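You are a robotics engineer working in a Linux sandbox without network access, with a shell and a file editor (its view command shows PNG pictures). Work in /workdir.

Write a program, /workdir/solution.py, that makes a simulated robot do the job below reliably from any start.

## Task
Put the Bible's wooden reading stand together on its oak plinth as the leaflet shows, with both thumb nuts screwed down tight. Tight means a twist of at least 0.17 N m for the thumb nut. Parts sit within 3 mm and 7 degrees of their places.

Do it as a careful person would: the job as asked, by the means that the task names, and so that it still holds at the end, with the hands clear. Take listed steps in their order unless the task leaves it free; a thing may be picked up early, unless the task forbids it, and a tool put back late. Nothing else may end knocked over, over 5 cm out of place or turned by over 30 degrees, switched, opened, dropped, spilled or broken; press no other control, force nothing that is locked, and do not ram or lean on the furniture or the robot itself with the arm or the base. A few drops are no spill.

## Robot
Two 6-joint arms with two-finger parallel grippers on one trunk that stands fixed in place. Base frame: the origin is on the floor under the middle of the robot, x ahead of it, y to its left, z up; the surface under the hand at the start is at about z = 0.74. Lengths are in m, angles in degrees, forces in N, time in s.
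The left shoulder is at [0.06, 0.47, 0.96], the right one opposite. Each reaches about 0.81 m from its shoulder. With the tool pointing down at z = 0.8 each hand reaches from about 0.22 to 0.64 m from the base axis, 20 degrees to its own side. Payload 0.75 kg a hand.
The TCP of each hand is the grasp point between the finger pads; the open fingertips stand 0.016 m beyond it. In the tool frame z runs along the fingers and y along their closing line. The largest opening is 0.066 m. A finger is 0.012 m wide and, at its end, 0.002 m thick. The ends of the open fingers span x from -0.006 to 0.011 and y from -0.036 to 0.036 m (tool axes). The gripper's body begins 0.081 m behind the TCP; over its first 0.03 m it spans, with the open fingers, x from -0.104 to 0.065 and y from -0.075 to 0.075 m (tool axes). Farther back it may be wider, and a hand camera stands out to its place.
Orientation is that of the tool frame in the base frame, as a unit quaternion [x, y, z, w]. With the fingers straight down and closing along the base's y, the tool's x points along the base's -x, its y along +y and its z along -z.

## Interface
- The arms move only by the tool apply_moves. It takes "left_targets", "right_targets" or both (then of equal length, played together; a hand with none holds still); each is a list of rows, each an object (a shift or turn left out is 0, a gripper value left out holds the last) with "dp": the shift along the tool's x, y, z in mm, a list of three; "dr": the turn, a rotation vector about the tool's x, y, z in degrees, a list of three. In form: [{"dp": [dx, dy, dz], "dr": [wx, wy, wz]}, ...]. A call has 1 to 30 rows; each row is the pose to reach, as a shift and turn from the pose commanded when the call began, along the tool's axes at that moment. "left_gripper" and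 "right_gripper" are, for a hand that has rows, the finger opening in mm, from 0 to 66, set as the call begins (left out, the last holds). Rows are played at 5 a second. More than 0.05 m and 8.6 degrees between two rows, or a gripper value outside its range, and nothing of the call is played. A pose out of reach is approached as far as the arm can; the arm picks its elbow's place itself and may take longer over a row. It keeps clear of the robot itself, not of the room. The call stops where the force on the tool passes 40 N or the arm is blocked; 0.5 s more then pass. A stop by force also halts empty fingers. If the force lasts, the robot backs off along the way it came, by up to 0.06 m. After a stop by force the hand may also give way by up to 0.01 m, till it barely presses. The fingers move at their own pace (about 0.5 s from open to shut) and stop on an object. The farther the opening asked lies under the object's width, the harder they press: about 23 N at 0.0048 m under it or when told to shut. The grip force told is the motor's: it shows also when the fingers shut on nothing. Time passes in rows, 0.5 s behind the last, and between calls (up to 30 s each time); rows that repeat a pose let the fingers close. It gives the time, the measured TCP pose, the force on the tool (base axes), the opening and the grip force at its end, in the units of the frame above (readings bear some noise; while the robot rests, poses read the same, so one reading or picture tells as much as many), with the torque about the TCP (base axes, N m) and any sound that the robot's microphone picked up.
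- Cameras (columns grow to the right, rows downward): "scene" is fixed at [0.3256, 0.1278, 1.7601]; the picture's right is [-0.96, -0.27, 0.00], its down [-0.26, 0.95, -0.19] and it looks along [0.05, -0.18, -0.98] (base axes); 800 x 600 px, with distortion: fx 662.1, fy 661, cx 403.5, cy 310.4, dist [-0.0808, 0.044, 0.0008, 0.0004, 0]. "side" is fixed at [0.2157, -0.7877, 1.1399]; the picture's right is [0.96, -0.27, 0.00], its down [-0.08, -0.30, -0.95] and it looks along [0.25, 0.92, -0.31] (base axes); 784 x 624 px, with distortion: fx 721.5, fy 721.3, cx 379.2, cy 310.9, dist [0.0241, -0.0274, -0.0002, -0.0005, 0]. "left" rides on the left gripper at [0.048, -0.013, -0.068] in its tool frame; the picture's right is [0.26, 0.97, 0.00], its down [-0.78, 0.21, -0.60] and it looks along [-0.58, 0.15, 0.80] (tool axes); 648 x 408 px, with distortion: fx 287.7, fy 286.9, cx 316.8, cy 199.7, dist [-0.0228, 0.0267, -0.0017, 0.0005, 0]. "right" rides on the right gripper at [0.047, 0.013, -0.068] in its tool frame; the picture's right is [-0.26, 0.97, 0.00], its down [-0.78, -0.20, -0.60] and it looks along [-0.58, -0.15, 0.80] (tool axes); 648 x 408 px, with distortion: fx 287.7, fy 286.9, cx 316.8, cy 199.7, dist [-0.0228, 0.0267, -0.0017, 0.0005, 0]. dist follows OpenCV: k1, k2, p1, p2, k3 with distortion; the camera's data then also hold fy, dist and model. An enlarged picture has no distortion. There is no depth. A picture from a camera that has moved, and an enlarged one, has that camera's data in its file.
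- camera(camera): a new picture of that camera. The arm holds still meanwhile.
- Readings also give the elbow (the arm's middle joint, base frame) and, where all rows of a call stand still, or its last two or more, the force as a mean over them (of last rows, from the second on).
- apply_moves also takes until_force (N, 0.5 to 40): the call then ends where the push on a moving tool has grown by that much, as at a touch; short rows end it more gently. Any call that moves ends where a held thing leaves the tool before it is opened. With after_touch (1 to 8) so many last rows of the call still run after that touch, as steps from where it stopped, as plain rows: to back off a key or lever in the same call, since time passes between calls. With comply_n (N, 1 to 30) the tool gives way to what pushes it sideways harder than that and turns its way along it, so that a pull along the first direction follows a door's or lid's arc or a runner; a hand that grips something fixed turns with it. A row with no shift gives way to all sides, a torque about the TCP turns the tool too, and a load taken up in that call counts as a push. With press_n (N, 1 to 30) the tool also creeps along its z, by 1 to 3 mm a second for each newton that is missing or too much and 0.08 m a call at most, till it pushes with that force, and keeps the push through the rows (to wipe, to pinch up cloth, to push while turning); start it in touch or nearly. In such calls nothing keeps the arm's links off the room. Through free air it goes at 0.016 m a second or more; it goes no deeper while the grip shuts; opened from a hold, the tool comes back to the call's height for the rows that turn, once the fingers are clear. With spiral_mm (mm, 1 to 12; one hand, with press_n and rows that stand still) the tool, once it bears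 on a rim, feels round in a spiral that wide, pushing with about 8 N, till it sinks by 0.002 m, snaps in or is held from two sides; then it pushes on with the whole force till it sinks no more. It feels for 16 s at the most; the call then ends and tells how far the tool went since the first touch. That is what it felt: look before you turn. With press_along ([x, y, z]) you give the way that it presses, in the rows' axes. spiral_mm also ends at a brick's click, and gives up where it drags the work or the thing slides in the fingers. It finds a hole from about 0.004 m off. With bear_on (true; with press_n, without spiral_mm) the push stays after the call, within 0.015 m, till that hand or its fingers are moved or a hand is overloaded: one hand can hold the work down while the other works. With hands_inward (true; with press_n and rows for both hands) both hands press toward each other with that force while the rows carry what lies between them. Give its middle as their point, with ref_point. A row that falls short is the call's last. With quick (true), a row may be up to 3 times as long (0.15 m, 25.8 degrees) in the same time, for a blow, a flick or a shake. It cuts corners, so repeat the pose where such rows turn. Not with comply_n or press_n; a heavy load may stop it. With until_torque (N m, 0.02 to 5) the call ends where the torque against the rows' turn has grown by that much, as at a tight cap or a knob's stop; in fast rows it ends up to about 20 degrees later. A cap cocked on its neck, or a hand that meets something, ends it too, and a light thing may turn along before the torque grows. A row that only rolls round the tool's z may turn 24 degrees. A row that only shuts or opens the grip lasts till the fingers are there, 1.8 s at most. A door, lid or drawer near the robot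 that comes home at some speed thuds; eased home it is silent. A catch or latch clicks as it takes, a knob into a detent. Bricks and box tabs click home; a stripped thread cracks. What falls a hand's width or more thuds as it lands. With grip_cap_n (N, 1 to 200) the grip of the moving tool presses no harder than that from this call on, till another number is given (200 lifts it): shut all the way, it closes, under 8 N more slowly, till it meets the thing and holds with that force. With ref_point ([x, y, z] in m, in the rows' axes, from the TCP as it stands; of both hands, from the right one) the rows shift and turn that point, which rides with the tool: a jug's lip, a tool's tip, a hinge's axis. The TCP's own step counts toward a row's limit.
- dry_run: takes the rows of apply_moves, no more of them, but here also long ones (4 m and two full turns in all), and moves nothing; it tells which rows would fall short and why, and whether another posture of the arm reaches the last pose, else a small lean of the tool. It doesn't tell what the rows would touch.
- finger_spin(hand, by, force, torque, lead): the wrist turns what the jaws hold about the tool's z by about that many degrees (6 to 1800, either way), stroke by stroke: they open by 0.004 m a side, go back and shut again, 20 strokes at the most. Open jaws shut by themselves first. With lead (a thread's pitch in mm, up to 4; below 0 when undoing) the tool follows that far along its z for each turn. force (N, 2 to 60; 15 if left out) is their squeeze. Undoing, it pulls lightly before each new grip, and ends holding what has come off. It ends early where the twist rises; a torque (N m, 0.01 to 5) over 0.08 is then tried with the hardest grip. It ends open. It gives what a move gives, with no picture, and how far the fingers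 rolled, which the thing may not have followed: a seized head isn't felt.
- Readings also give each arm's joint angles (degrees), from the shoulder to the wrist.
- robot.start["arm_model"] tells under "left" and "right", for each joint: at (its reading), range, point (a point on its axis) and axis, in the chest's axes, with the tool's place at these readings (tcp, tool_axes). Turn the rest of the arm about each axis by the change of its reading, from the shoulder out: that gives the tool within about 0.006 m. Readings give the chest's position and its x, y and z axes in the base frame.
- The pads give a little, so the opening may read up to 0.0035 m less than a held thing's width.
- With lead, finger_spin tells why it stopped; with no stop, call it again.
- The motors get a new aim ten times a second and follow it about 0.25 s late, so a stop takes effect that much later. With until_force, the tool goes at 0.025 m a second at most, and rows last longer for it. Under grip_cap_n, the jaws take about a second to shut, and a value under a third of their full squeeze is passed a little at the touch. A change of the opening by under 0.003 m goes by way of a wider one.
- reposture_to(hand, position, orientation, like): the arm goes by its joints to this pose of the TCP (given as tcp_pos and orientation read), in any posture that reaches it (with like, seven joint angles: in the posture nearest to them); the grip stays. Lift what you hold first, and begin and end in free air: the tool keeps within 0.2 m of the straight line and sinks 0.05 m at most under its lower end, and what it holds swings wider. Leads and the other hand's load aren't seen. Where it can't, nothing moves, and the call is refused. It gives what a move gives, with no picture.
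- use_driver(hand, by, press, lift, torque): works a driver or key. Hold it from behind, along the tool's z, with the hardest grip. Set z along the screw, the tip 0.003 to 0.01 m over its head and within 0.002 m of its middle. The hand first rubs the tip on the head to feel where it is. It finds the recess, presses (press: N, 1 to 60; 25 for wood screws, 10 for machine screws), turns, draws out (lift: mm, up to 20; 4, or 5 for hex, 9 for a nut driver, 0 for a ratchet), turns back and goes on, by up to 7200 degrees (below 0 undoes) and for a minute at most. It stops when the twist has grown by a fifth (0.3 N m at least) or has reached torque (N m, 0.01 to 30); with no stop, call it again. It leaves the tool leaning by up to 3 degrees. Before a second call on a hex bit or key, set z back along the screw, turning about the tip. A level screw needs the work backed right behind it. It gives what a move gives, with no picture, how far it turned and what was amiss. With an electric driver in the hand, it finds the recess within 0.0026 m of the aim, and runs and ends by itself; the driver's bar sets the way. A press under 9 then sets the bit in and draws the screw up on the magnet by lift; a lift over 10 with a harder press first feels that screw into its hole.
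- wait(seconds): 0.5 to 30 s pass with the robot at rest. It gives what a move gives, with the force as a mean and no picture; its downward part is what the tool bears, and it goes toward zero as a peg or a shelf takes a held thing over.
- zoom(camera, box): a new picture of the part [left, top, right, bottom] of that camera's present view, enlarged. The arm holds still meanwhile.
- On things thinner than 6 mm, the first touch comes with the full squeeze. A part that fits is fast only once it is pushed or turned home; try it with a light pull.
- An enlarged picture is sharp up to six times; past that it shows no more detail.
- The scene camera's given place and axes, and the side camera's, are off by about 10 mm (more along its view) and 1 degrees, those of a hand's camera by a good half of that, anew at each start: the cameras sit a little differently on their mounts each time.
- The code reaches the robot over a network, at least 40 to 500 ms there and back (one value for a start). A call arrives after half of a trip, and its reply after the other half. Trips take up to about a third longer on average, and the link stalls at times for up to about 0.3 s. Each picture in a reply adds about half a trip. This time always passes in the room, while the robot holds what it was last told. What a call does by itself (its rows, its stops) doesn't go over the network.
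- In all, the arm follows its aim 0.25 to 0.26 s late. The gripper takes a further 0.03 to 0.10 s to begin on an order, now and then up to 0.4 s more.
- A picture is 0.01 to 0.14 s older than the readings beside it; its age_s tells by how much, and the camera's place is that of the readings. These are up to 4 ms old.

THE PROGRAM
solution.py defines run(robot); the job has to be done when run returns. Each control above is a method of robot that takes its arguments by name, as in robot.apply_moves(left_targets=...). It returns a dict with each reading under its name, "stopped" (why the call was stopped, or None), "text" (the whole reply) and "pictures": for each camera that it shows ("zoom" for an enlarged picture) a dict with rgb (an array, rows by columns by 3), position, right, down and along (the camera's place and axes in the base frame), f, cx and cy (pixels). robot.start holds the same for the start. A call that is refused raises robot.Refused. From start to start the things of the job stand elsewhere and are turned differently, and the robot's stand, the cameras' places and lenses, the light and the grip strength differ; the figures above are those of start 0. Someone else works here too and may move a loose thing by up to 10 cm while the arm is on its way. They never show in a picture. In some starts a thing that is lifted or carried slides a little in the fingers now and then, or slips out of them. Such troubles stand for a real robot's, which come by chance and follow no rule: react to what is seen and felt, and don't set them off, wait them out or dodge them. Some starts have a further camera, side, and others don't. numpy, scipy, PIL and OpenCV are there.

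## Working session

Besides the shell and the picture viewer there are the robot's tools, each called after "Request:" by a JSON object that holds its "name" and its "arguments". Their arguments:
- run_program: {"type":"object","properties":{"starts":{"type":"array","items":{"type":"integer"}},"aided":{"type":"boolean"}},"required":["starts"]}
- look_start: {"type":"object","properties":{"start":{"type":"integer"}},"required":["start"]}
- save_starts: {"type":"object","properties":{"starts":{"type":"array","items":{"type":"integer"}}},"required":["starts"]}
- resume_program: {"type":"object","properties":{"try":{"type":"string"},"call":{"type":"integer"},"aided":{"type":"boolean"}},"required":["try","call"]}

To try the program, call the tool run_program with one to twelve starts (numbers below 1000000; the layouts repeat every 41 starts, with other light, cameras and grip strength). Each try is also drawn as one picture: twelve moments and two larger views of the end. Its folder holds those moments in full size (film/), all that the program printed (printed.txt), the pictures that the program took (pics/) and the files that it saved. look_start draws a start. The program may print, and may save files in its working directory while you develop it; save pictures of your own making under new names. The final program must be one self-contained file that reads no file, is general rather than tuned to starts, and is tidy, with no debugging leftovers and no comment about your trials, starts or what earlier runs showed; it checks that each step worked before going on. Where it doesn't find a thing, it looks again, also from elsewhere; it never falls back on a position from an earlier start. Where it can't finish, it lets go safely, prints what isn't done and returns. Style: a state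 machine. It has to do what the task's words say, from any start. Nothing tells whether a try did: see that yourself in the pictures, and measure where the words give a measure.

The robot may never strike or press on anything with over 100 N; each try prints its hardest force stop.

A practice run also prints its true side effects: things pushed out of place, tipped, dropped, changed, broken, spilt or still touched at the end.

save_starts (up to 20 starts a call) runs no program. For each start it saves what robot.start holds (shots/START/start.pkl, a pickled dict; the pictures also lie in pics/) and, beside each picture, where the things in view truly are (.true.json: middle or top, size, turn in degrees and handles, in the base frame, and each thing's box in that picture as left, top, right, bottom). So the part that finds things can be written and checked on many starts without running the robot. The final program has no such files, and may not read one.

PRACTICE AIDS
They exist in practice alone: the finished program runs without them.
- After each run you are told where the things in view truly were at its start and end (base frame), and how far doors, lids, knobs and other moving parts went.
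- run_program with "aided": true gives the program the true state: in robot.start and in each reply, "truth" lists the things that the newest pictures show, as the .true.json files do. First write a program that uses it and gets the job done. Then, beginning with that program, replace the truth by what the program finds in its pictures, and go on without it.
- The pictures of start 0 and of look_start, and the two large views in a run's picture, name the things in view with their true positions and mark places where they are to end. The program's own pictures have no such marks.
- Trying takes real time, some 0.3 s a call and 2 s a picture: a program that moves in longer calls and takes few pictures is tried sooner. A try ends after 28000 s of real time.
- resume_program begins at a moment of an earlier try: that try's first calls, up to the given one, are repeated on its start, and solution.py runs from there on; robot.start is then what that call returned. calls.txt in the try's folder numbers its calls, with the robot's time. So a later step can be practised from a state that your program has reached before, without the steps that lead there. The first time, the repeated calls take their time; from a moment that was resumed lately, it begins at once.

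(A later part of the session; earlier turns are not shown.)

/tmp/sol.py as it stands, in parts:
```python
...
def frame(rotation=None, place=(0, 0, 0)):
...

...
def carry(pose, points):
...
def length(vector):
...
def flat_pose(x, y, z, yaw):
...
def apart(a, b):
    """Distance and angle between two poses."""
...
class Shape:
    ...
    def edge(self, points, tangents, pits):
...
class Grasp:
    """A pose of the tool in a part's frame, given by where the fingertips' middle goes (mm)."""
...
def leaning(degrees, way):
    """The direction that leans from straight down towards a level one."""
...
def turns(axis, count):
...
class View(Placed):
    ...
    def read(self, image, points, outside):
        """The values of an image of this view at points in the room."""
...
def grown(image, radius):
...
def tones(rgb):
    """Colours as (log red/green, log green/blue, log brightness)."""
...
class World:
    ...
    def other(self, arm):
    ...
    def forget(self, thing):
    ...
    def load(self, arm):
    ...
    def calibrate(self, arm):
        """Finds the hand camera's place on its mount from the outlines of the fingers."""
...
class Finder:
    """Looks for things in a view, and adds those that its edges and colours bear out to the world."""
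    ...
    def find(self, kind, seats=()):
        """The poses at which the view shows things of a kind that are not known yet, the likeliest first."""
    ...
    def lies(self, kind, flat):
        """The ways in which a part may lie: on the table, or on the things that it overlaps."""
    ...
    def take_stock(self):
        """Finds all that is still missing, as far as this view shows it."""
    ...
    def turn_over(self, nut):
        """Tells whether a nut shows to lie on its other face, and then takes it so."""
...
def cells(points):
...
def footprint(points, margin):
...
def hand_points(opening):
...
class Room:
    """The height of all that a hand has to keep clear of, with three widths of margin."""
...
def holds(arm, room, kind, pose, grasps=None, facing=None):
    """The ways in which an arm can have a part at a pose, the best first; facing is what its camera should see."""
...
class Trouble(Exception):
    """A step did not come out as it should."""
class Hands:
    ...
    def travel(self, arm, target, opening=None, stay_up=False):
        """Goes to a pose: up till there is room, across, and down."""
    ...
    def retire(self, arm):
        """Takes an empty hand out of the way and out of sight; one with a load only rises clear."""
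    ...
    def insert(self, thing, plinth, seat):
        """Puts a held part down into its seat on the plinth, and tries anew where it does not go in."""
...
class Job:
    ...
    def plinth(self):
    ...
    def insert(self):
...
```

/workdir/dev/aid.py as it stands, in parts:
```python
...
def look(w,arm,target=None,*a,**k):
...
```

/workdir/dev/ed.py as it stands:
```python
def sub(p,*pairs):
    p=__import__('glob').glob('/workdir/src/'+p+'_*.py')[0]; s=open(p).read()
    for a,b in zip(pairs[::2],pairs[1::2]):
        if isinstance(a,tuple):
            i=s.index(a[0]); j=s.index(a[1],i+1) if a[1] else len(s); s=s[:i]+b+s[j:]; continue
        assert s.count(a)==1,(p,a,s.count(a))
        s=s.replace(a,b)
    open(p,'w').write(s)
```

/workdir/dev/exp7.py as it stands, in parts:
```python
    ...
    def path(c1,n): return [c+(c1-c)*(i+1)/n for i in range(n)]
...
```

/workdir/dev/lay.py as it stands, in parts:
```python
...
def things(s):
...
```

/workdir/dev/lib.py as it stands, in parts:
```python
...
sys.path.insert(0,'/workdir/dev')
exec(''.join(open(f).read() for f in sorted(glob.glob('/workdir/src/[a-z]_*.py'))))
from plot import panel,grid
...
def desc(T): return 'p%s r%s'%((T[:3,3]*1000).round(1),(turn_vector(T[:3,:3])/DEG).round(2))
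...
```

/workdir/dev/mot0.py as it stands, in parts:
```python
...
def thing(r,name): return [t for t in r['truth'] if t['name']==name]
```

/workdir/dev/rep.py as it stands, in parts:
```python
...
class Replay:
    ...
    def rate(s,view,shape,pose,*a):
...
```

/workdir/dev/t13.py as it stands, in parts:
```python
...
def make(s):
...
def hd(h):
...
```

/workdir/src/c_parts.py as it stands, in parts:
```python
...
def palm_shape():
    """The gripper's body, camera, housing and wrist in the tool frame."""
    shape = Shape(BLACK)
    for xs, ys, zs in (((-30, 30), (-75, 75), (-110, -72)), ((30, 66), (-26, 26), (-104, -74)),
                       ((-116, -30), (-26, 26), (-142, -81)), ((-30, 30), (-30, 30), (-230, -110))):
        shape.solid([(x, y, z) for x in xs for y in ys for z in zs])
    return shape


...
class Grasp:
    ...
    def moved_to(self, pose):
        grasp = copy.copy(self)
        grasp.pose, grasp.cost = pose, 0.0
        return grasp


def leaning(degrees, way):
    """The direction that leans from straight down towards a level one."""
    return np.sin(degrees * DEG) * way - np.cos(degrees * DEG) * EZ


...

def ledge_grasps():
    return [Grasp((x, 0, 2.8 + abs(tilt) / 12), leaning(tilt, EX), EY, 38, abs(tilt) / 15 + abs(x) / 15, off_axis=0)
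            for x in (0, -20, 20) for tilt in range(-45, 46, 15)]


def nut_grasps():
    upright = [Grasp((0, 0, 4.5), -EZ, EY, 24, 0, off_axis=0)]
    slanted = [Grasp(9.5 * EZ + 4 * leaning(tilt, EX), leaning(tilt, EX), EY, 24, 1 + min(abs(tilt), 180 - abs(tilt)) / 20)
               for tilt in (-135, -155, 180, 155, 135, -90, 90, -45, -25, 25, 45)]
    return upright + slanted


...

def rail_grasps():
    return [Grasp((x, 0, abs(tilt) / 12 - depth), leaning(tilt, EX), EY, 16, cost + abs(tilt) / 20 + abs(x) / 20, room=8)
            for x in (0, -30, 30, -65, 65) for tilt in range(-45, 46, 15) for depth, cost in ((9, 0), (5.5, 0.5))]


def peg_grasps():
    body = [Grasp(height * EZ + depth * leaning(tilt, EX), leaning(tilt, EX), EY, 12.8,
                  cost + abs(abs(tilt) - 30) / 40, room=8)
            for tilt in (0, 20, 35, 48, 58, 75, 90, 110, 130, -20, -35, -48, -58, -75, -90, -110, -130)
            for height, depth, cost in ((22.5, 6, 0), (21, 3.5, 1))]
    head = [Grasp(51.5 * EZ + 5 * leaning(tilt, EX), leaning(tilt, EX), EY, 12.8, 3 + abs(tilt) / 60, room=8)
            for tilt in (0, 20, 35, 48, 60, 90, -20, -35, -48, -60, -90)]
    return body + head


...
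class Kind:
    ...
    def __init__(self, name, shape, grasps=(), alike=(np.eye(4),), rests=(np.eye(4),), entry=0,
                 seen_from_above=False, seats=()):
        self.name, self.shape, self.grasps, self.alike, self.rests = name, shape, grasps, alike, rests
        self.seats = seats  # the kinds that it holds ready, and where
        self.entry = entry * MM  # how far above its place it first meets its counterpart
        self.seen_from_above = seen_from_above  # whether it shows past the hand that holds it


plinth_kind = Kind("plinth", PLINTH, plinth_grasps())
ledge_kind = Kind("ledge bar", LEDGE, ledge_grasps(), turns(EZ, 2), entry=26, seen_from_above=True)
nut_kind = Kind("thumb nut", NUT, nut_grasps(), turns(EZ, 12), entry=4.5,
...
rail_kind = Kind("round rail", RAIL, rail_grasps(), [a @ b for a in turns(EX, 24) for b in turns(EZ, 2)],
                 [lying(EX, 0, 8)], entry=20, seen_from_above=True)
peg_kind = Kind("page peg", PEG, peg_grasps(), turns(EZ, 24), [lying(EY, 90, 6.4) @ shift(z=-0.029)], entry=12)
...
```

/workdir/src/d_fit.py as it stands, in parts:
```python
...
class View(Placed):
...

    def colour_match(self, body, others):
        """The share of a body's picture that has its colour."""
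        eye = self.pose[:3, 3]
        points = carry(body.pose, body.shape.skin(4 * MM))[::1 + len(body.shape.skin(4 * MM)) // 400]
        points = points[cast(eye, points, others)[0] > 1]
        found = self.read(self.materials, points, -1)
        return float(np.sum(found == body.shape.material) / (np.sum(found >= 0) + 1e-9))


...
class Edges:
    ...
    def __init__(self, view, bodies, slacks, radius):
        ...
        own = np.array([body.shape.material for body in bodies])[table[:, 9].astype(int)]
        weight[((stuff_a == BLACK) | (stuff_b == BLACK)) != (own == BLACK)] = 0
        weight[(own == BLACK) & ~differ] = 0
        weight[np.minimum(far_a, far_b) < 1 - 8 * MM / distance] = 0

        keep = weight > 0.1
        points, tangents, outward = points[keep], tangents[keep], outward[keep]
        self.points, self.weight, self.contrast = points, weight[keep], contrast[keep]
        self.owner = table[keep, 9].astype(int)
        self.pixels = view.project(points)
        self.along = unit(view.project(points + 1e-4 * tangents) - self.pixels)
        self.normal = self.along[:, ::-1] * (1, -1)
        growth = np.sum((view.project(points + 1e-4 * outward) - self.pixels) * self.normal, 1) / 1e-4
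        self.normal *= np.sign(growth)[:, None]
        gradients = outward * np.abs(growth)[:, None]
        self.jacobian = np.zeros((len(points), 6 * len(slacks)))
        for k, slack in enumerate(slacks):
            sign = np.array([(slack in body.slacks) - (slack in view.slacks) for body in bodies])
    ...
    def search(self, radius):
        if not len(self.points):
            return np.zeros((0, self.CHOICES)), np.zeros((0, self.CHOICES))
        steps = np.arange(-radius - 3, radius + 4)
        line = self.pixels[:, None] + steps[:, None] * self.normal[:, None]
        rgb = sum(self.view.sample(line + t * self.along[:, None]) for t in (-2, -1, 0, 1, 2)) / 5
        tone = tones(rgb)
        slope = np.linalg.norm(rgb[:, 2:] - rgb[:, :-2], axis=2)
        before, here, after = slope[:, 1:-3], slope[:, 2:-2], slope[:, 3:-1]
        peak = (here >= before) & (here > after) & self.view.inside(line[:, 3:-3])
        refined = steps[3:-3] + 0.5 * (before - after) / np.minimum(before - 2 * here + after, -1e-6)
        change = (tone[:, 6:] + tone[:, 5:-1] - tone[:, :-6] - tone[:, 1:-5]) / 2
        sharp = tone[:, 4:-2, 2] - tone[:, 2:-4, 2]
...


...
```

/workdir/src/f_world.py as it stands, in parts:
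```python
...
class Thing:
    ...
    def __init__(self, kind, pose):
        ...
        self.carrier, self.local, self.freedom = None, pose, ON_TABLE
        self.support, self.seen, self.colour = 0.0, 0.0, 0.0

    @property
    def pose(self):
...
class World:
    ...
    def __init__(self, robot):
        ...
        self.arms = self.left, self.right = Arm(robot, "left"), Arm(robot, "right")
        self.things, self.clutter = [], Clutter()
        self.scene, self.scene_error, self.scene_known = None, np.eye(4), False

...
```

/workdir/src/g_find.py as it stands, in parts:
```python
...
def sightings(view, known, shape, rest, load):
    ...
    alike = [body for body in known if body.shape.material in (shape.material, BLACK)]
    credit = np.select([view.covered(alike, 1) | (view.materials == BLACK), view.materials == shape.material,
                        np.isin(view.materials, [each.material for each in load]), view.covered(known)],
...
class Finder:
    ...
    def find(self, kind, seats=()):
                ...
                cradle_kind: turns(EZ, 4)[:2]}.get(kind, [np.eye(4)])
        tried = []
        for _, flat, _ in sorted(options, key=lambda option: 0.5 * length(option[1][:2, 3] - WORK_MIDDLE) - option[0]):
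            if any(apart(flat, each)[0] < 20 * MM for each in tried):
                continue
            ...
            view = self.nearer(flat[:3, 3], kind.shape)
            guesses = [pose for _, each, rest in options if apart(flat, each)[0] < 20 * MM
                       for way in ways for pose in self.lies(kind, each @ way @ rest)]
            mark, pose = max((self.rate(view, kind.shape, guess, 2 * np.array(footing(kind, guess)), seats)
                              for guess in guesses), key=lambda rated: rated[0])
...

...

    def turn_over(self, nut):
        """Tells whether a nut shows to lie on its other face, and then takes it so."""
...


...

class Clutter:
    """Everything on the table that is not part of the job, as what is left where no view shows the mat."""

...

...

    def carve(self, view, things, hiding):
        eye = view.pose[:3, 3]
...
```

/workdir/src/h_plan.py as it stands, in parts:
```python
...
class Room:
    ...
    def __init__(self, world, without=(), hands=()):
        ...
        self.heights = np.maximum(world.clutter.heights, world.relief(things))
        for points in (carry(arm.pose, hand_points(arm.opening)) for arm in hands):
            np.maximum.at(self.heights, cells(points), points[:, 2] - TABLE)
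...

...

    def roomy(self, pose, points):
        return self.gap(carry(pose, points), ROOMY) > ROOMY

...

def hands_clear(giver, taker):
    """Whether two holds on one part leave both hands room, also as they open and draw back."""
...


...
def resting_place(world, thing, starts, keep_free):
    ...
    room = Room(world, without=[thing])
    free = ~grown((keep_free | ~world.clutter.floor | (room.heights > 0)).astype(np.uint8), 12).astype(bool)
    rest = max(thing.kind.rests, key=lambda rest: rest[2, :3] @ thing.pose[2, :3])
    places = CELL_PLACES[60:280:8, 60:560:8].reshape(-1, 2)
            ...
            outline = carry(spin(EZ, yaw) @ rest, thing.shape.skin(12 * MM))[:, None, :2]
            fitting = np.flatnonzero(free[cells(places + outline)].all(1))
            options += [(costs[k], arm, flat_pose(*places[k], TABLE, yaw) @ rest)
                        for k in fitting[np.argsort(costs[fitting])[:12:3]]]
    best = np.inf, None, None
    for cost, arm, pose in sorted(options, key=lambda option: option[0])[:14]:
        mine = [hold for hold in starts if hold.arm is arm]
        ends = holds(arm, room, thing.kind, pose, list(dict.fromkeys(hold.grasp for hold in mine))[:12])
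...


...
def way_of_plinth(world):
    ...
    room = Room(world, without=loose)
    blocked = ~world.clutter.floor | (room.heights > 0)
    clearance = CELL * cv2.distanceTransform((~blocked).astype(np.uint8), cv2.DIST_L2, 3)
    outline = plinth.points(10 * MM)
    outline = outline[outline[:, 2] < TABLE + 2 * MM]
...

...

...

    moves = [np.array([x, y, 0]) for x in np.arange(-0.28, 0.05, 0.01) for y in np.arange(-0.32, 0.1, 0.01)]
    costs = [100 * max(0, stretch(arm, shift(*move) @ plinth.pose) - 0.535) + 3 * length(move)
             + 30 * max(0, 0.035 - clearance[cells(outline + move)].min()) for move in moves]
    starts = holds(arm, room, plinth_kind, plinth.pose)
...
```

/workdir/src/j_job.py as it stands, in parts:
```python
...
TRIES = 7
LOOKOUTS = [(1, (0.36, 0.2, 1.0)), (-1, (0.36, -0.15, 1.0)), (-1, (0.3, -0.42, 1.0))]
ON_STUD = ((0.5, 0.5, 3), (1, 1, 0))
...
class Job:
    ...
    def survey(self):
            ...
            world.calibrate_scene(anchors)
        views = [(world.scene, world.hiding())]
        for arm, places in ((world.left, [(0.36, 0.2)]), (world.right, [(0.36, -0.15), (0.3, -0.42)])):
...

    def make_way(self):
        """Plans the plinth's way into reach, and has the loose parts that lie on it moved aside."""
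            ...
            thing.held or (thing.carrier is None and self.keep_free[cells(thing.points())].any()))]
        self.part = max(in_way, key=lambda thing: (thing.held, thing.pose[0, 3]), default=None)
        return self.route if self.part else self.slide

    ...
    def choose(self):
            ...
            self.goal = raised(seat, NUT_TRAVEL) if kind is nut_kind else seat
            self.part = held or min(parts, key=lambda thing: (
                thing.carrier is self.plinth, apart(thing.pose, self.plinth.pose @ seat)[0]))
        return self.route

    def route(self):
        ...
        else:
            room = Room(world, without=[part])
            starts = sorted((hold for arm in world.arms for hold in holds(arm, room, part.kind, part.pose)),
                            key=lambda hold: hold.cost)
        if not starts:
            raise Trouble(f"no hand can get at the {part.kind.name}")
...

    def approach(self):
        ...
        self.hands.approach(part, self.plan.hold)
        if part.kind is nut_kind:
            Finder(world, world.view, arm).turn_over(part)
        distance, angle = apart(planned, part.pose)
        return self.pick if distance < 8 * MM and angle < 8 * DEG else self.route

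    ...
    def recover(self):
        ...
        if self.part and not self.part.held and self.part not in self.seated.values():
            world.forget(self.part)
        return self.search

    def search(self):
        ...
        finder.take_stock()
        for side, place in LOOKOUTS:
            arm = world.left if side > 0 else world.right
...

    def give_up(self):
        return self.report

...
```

View /tmp/m.png

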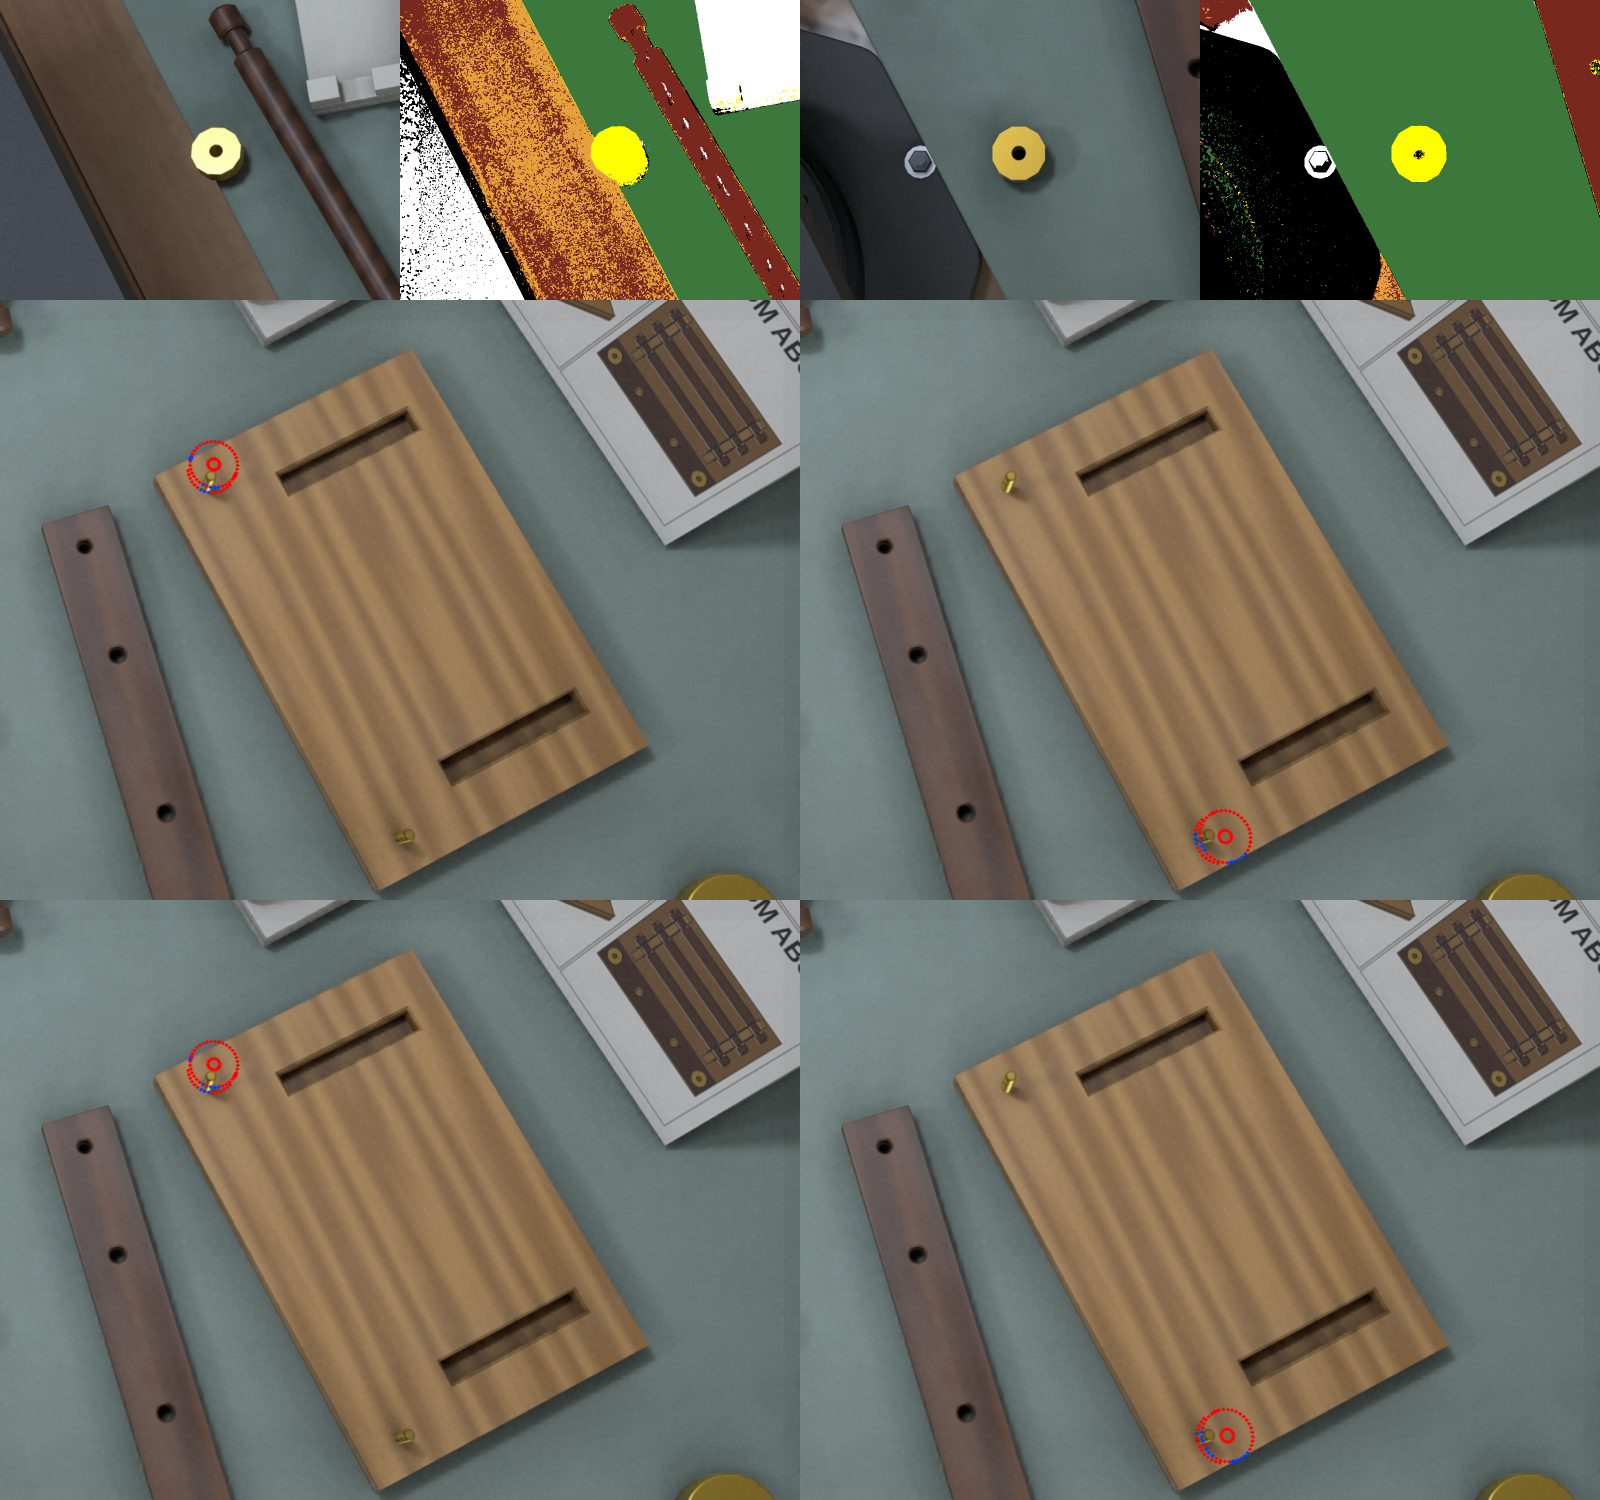

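```bash
cd /workdir/dev; python3 - <<'E'
from lay import *
import collections
D=collections.defaultdict(list)
for s in range(40):
    for t in things(s): D[t['name']].append((*t['centre'][:2],t['foot_top_z'][1]-.74,*t['size'][:2]))
for k,v in D.items():
    v=np.array(v); print('%-22s n%d x %.2f-%.2f y %.2f..%.2f top %.3f size %.3f %.3f'%(k,len(v),v[:,0].min(),v[:,0].max(),v[:,1].min(),v[:,1].max(),v[:,2].max(),v[0,3],v[0,4]))
E
python3 - <<'E'
import sys; sys.path.insert(0,'/workdir/dev')
from t13 import *
job=make(11); w=job.world; pl=job.plinth; print(desc(pl.pose))
loose=[t for t in w.things if t.carrier in (None,pl) and t.kind in NEEDED]; room=Room(w,without=loose)
for a in w.arms: print([hd(h) for h in holds(a,room,plinth_kind,pl.pose)][:8])
E
```

```text
oak plinth             n40 x 0.49-0.63 y -0.27..-0.01 top 0.044 size 0.240 0.160
notched side           n80 x 0.52-0.63 y -0.02..0.26 top 0.146 size 0.012 0.110
page peg               n80 x 0.49-0.66 y 0.10..0.33 top 0.064 size 0.013 0.013
round rail             n120 x 0.26-0.57 y -0.35..0.40 top 0.028 size 0.212 0.016
ledge bar              n40 x 0.35-0.45 y -0.29..-0.01 top 0.014 size 0.240 0.038
thumb nut              n80 x 0.24-0.46 y -0.34..0.18 top 0.015 size 0.025 0.025
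rail cradle            n33 x 0.34-0.47 y 0.04..0.27 top 0.021 size 0.120 0.144
parts block            n10 x 0.52-0.61 y 0.13..0.27 top 0.018 size 0.190 0.110
pillar                 n34 x 0.45-0.55 y 0.26..0.46 top 0.086 size 0.012 0.012
wash basin             n27 x 0.38-0.48 y 0.26..0.46 top 0.028 size 0.030 0.030
bread table            n10 x 0.34-0.39 y 0.46..0.61 top 0.036 size 0.030 0.016
lampstand              n10 x 0.34-0.39 y 0.39..0.54 top 0.054 size 0.039 0.014
tabernacle base        n11 x 0.49-0.55 y 0.49..0.64 top 0.018 size 0.330 0.125
tin lid                n8 x 0.56-0.61 y -0.49..-0.34 top 0.018 size 0.053 0.053
basin foot             n9 x 0.34-0.39 y 0.33..0.47 top 0.028 size 0.022 0.022
bronze altar           n22 x 0.30-0.40 y 0.26..0.46 top 0.036 size 0.038 0.038
flask cap              n3 x 0.56-0.61 y -0.56..-0.47 top 0.016 size 0.027 0.027
basin rest             n21 x 0.38-0.48 y 0.26..0.46 top 0.014 size 0.040 0.040
bread tin              n1 x 0.66-0.66 y -0.49..-0.49 top 0.030 size 0.051 0.051
p[630. -77. 740.] r[  0.   0. -81.]
[]
['r[105 -5 17 t24 c2.1]', 'r[105 -5 17 t24 c2.2]', 'r[105 -6 16 t36 c2.5]', 'r[105 -6 16 t36 c2.6]', 'r[105 15 16 t36 c3.2]', 'r[105 15 16 t36 c3.2]', 'r[105 -7 15 t48 c3.6]', 'r[105 14 15 t48 c4.0]']
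```

```bash
cd /workdir/dev; python3 - <<'E'
from ed import sub
sub('b','(-75, 75), (-110, -72))','(-75, 75), (-110, -78))')
sub('c','''        grasp.pose, grasp.cost = pose, 0.0
        return grasp
''','''        grasp.pose, grasp.cost = pose, 0.0
        return grasp

    def narrowed(self):
        grasp = copy.copy(self)
        grasp.opening = min(self.opening, self.width + 8 * MM)
        return grasp
''',
('def ledge_grasps','def nut_grasps'),'''def ledge_grasps(places=(0, -20, 20), height=2.8):
    return [Grasp((x, 0, height + abs(tilt) / 12), leaning(tilt, EX), EY, 38, abs(tilt) / 15 + abs(x) / 15, off_axis=0)
            for x in places for tilt in range(-45, 46, 15)]


''',
('def rail_grasps','def peg_grasps'),'''def rail_grasps(places=(0, -30, 30, -65, 65), depths=(9, 5.5)):
    return [Grasp((x, 0, abs(tilt) / 12 - depth), leaning(tilt, EX), EY, 16,
                  (9 - depth) / 7 + abs(tilt) / 20 + abs(x) / 20, room=8)
            for x in places for tilt in range(-45, 46, 15) for depth in depths]


''',
'''                 seen_from_above=False, seats=()):''','''                 seen_from_above=False, seats=(), spare_grasps=()):''',
'''        self.seats = seats ''','''        self.cramped_grasps = [grasp.narrowed() for grasp in (*grasps, *spare_grasps)]
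        self.seats = seats ''',
'''turns(EZ, 2), entry=26, seen_from_above=True)''','''turns(EZ, 2), entry=26, seen_from_above=True,
                  spare_grasps=ledge_grasps((0, -30, 30, -55, 55, -75, 75, -95, 95), 5))''',
'''entry=20, seen_from_above=True)''','''entry=20, seen_from_above=True,
                 spare_grasps=rail_grasps((0, -30, 30, -65, 65), [3]) + rail_grasps((-99, 99), (5.5, 3)))''')
sub('d','''    def colour_match(''','''    def shows(self, material):
        """Where the picture may show a material; glare leaves brass almost white."""
        return (self.materials == material) | ((material == BRASS) & (self.rgb[..., :2].min(-1) > 245))

    def colour_match(''',
'''        found = self.read(self.materials, points, -1)
        return float(np.sum(found == body.shape.material) / (np.sum(found >= 0) + 1e-9))''',
'''        found = self.read(self.shows(body.shape.material), points, -1)
        return float(np.sum(found == 1) / (np.sum(found >= 0) + 1e-9))''',
'''        self.owner = table[keep, 9].astype(int)
''','''        self.owner, self.shiny = table[keep, 9].astype(int), own[keep] == BRASS
''',
'''        tone = tones(rgb)
        slope =''','''        tone = tones(rgb)
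        glare = self.shiny[:, None] * np.clip((rgb[..., 0] - 235) / 18, 0, 1)
        tone[..., 1] = np.maximum(tone[..., 1], np.where(glare > 0, 0.7 * glare, -np.inf))
        slope =''')
sub('g','view.materials == shape.material,','view.shows(shape.material),',
'''            if any(apart(flat, each)[0] < 20 * MM for each in tried):''','''            if any(length((flat - each)[:2, 3]) < 20 * MM for each in tried):''',
'''        tried = []
''','''        tried = [thing.pose for thing in self.world.decoys if thing.kind is kind]
''',
'''            guesses = [pose for _, each, rest in options if apart(flat, each)[0] < 20 * MM
                       for way in ways for pose in self.lies(kind, each @ way @ rest)]
''','''            near = [each @ way @ rest for _, each, rest in options if apart(flat, each)[0] < 20 * MM for way in ways]
            if kind is nut_kind:
                near = [flat @ rest for rest in kind.rests[:2]] + [pose for pose in near if abs(pose[2, 2]) < 0.5]
            guesses = [pose for each in near for pose in self.lies(kind, each)]
''',
('    def turn_over(','\n\n# ----'),'''    def prove(self, nut):
        """Tells whether a thing shows to be a nut from close by, and finds out which face is up."""
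        things = self.world.things
        self.world.forget(nut)
        poses = [nut.pose, nut.pose @ nut_kind.rests[1]]
        (mark, _), (other_mark, other) = (self.rate(self.view, NUT, pose, ON_TABLE) for pose in poses)
        self.world.things = things
        if other_mark > mark + 0.03:
            nut.put(other)
        return max(mark, other_mark) > 0.4
''',
'''    def carve(self, view, things, hiding):''','''    def clear(self, area):
        self.heights[area] = 0
        self.filled[:, area[::2, ::2] & self.floor[::2, ::2]] = False

    def carve(self, view, things, hiding):''')
sub('g','''        self.heights[area] = 0
        self.filled[:, area[::2, ::2] & self.floor[::2, ::2]] = False
''','''        self.heights[area] = 0
''')
sub('f','self.things, self.clutter = [], Clutter()','self.things, self.decoys, self.clutter = [], [], Clutter()',
'''        self.support, self.seen, self.colour = 0.0, 0.0, 0.0
''','''        self.support, self.seen, self.colour = 0.0, 0.0, 0.0
        self.proved = False
''')
sub('h','''def hands_clear(''','''def first_holds(world, part):
    """The ways in which the hands can take a part from where it is; cramped ones where there are no others."""
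    world.clutter.heights[footprint(part.points(), 10 * MM)] = 0
    room = Room(world, without=[part])
    for grasps in (part.kind.grasps, part.kind.cramped_grasps):
        found = [hold for arm in world.arms for hold in holds(arm, room, part.kind, part.pose, grasps)]
        if found:
            break
    return sorted(found, key=lambda hold: hold.cost)


def hands_clear(''',
'''    free = ~grown((keep_free | ~world.clutter.floor | (room.heights > 0)).astype(np.uint8), 12).astype(bool)
''','''    clearance = np.minimum(room.clearance(), distances(keep_free) + 12 * MM) * ~keep_free
''',
'''            fitting = np.flatnonzero(free[cells(places + outline)].all(1))
            options += [(costs[k], arm, flat_pose(*places[k], TABLE, yaw) @ rest)
                        for k in fitting[np.argsort(costs[fitting])[:12:3]]]
''','''            spare = clearance[cells(places + outline)].min(1)
            marks = np.where(spare > 10 * MM, costs + 150 * np.maximum(0.028 - spare, 0), np.inf)
            options += [(marks[k], arm, flat_pose(*places[k], TABLE, yaw) @ rest)
                        for k in np.argsort(marks)[:12:3] if marks[k] < np.inf]
''',
'''key=lambda option: option[0])[:14]:
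        mine''','''key=lambda option: option[0]):
        if cost >= best[0] - starts[0].cost:
            break
        mine''',
'''        for points in (carry(arm.pose, hand_points(arm.opening)) for arm in hands):''','''        self.floor = world.clutter.floor
        for points in (carry(arm.pose, hand_points(arm.opening)) for arm in hands):''',
'''    def roomy(self''','''    def clearance(self):
        """How far each cell of the table is from the nearest thing or edge."""
        return distances(~self.floor | (self.heights > 0))

    def roomy(self''',
'''    blocked = ~world.clutter.floor | (room.heights > 0)
    clearance = CELL * cv2.distanceTransform((~blocked).astype(np.uint8), cv2.DIST_L2, 3)
''','''    clearance = room.clearance()
''',
'''np.arange(-0.32, 0.1, 0.01)]
''','''np.arange(-0.32, 0.1, 0.01)]
    moves = [move for move in moves if clearance[cells(outline + move)].min() > 0.017]
''')
sub('g','''    def clear(self, area):
        self.heights[area] = 0

''','',
'''class Clutter:''','''def distances(area):
    return CELL * cv2.distanceTransform((~area).astype(np.uint8), cv2.DIST_L2, 3)


class Clutter:''')
sub('j','''LOOKOUTS = [(1, (0.36, 0.2, 1.0)), (-1, (0.36, -0.15, 1.0)), (-1, (0.3, -0.42, 1.0))]''',
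'''# Where the hands look from (side, x, y): always at the start, and also when something is missing.
LOOKOUTS = [(1, 0.36, 0.2), (1, 0.36, 0.52), (-1, 0.36, -0.15), (-1, 0.3, -0.42)]
MORE_LOOKOUTS = [(1, 0.23, 0.15), (-1, 0.23, -0.12), (1, 0.47, 0.2), (-1, 0.47, -0.2), (-1, 0.23, -0.35)]''',
('        views = [(world.scene, world.hiding())]','    def make_way'),'''        views = [(world.scene, world.hiding())] + [self.look_out(*place) for place in LOOKOUTS]
        views += [self.look_out(*place) for place in MORE_LOOKOUTS if any(map(world.missing, NEEDED))]
        for view, hiding in views:
            world.clutter.carve(view, world.things, hiding)
        return self.count

    def look_out(self, side, x, y):
        """Looks for what is missing with a hand's camera; gives the view and what hid things in it."""
        world = self.world
        arm = world.left if side > 0 else world.right
        self.hands.retire(world.other(arm))
        self.hands.travel(arm, frame(DOWN, (x, y, 1.0)))
        if arm.mat is None and not world.calibrate(arm):
            print(f"The {arm.name} camera's place on its mount is taken as told.")
        for radius in (70, 24):
            world.look(arm, radius=radius)
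        Finder(world, world.view, arm).take_stock()
        return world.view, world.hiding(arm)

    def count(self):
        missing = next(filter(self.world.missing, NEEDED), None)
        if missing:
            self.world.decoys.clear()
            raise Trouble(f"the {missing.name} is not to be found")
        return self.make_way

''',
'''            self.part = held or min(parts, key=lambda thing: (
                thing.carrier is self.plinth, apart(thing.pose, self.plinth.pose @ seat)[0]))
        return self.route
''','''            self.part = held or min(parts, key=self.effort)
        return self.route

    def effort(self, part):
        return min((hold.cost for hold in first_holds(self.world, part)), default=100) + 10 * apart(
            part.pose, self.plinth.pose @ self.goal)[0]
''',
'''            room = Room(world, without=[part])
            starts = sorted((hold for arm in world.arms for hold in holds(arm, room, part.kind, part.pose)),
                            key=lambda hold: hold.cost)
''','''            starts = first_holds(world, part)
''',
'''        if part.kind is nut_kind:
            Finder(world, world.view, arm).turn_over(part)
''','''        if part.kind is nut_kind and not Finder(world, world.view, arm).prove(part):
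            raise Trouble("what seemed to be a thumb nut is none")
        part.proved = True
''',
'''            world.forget(self.part)
        return self.search''','''            world.forget(self.part)
            world.decoys += [self.part] * (self.part.kind is nut_kind and not self.part.proved)
        return self.search''',
('        for side, place in LOOKOUTS:','    def give_up'),'''        for side, x, y in LOOKOUTS + MORE_LOOKOUTS:
            if any(map(world.missing, NEEDED)) and not world.load(world.left if side > 0 else world.right):
                self.look_out(side, x, y)
        self.seated = {k: part for k, part in self.seated.items() if part in world.things}
        return self.count

''',
'''        self.part = max(in_way, key=lambda thing: (thing.held, thing.pose[0, 3]), default=None)''',
'''        self.part = max(in_way, key=lambda thing: (thing.held, bool(thing.held or first_holds(world, thing)),
                                                   thing.pose[0, 3]), default=None)''')
E
python3 rep.py 028_start37 | grep '^nu\|^\[' | sed -n '5,14p;$p'; cd ..; (python3 dev/t13.py 2 12 18 26 32 35 > /tmp/a.txt & python3 dev/t13.py 3 4 5 11 27 > /tmp/b.txt; wait); cat /tmp/a.txt /tmp/b.txt
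```

```text
nu 0.71 p[ 281.1 -120.   740. ] r[0. 0. 0.] ['55:0.76'] col 0.94
nu 0.68 p[ 281.2 -119.8  755. ] r[180.   0.   0.] ['55:0.73'] col 0.91
nu 0.29 p[ 279.1 -108.   752. ] r[89.56 10.43 10.43] ['61:0.31'] col 0.83
nu 0.30 p[ 293.1 -121.9  752. ] r[-76.26 -57.06  57.06] ['64:0.32'] col 0.82
nu 0.00 p[249.3 137.1 752. ] r[ 20.53 116.4  116.4 ] ['81:0.09'] col 0.64
nu 0.00 p[254.3 151.7 752. ] r[ -20.53 -116.4   116.4 ] ['71:0.08'] col 0.87
nu 0.00 p[613.6 403.6 740. ] r[0. 0. 0.] ['74:0.23'] col 0.47
nu 0.00 p[613.6 403.6 755. ] r[180.   0.   0.] ['81:0.21'] col 0.48
nu 0.00 p[603.5 400.4 752. ] r[73.72 61.86 61.86] ['78:0.16'] col 0.61
nu 0.00 p[617.8 395.5 752. ] r[-80.93 -46.72  46.72] ['64:0.29'] col 0.58
['PL', 'BL', 'si', 'si', 'pe', 'pe', 'le', 'nu', 'ra', 'ra', 'ra']
2 6s ledge:r_    nut r[-3 0 12 t0 c0.0] lay[ 0.39 -0.44] SLIDE[ 0.43 -0.24] ledge:r nut:r nut:r side:lr side:lr rail:r    rail l[0 0 -1 t0 c0.0] >r[-30 0 -1 t0 c1.9] 1.9 in 0.4 TROUBLE no hand can get at the round rail
12 6s ledge:r_    nut r[-3 0 12 t0 c0.0] lay[ 0.39 -0.51] SLIDE[ 0.42 -0.22] ledge:r nut:r nut:r side:lr side:lr rail:lr    rail r[2 0 0 t14 c2.9] in 0.8 TROUBLE no hand can get at the round rail
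18 6s ledge:r_ rail:l_    nut r[-3 0 12 t0 c0.0] lay[ 0.25 -0.19] SLIDE[ 0.4  -0.21] ledge:r nut:r nut:r side:lr side:lr rail:r    rail l[0 0 -1 t0 c0.3] >r[-30 0 -1 t0 c1.9] 2.2 in 0.4 TROUBLE no hand can get at the round rail
26 6s ledge:r_    nut r[-3 0 12 t0 c0.0] lay[ 0.39 -0.4 ] SLIDE[ 0.4 -0.2] ledge:r nut:r nut:r side:lr side:lr rail:r    rail l[0 0 -1 t0 c0.0] >r[-30 0 -1 t0 c1.9] 2.2 in 0.4 TROUBLE no hand can get at the round rail
32 6s ledge:r_    nut r[-3 0 12 t0 c0.0] lay[ 0.42 -0.48] SLIDE[ 0.39 -0.18] ledge:r nut:r nut:r side:lr side:lr rail:lr    rail l[0 0 -1 t0 c0.0] >r[-30 0 -1 t0 c1.9] 2.2 in 0.4 TROUBLE no hand can get at the round rail
35 0s  TROUBLE no hand can get at the round rail
3 4s ledge:r_ rail:r_ nut:r_    nut r[-3 0 12 t0 c0.0] TROUBLE there is no way on for the thumb nut
4 2s ledge:r_    nut r[-3 0 12 t0 c0.0] lay[ 0.33 -0.12] SLIDE[ 0.46 -0.3 ] ledge:r nut:r    nut r[-3 0 12 t0 c0.0] in 0.1 TROUBLE no hand can get at the notched side
5 0s  TROUBLE no hand can get at the ledge bar
11 15s  TROUBLE there is no free way for the plinth
27 2s ledge:r_    nut r[-3 0 12 t0 c-0.0] lay[ 0.39 -0.52] SLIDE[ 0.44 -0.25] ledge:r nut:r    nut r[-3 0 12 t0 c0.0] in 0.1 TROUBLE no hand can get at the notched sideTraceback (most recent call last):
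  File "<stdin>", line 2, in <module>
  File "/workdir/dev/ed.py", line 6, in sub
    assert s.count(a)==1,(p,a,s.count(a))
           ^^^^^^^^^^^^^
AssertionError: ('/workdir/src/b_shape.py', '(-75, 75), (-110, -72))', 0)
```

```bash
cd /workdir/dev; cat > ed.py <<'E'
import glob
def sub(*pairs):
    """edits whichever src file holds the text; (start,end) replaces a span; failures are told, the rest goes on"""
    if len(pairs)%2: pairs=pairs[1:]
    for a,b in zip(pairs[::2],pairs[1::2]):
        key=a[0] if isinstance(a,tuple) else a
        F={f:open(f).read() for f in glob.glob('/workdir/src/[a-z]_*.py')}
        n=sum(s.count(key) for s in F.values())
        if n!=1: print('EDIT FAILED',n,repr(key[:90])); continue
        f,s=next((f,s) for f,s in F.items() if key in s)
        if isinstance(a,tuple):
            i=s.index(key); j=s.find(a[1],i+1) if a[1] else len(s)
            if j<0: print('EDIT FAILED no end',repr(a[1])); continue
            s=s[:i]+b+s[j:]
        else: s=s.replace(a,b)
        open(f,'w').write(s)
E
wc -l ../src/*.py | tail -1; grep -l 'def palm_shape' ../src/*; ls -d /tmp/bash_jobs.*/* | tail -3; ls $(ls -dt /tmp/bash_jobs.*/* | sed -n 2p)
```

```text
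  2134 total
../src/c_parts.py
/tmp/bash_jobs.1000/3447bce570d2
__pycache__
aid.py
aid_old.py
ck.py
ed.py
exp1.py
exp2.py
exp3.py
exp4.py
exp5.py
exp6.py
exp7.py
exp8.py
exp9.py
go.sh
kin0.py
lay.py
lib.py
m.py
mot0.py
pfit.py
plot.py
rep.py
rl.py
shapes.py
t1.py
t10.py
t11.py
t12.py
t13.py
t14.py
t2.py
t3.py
t4.py
t5.py
t6.py
t7.py
t8.py
t9.py
```

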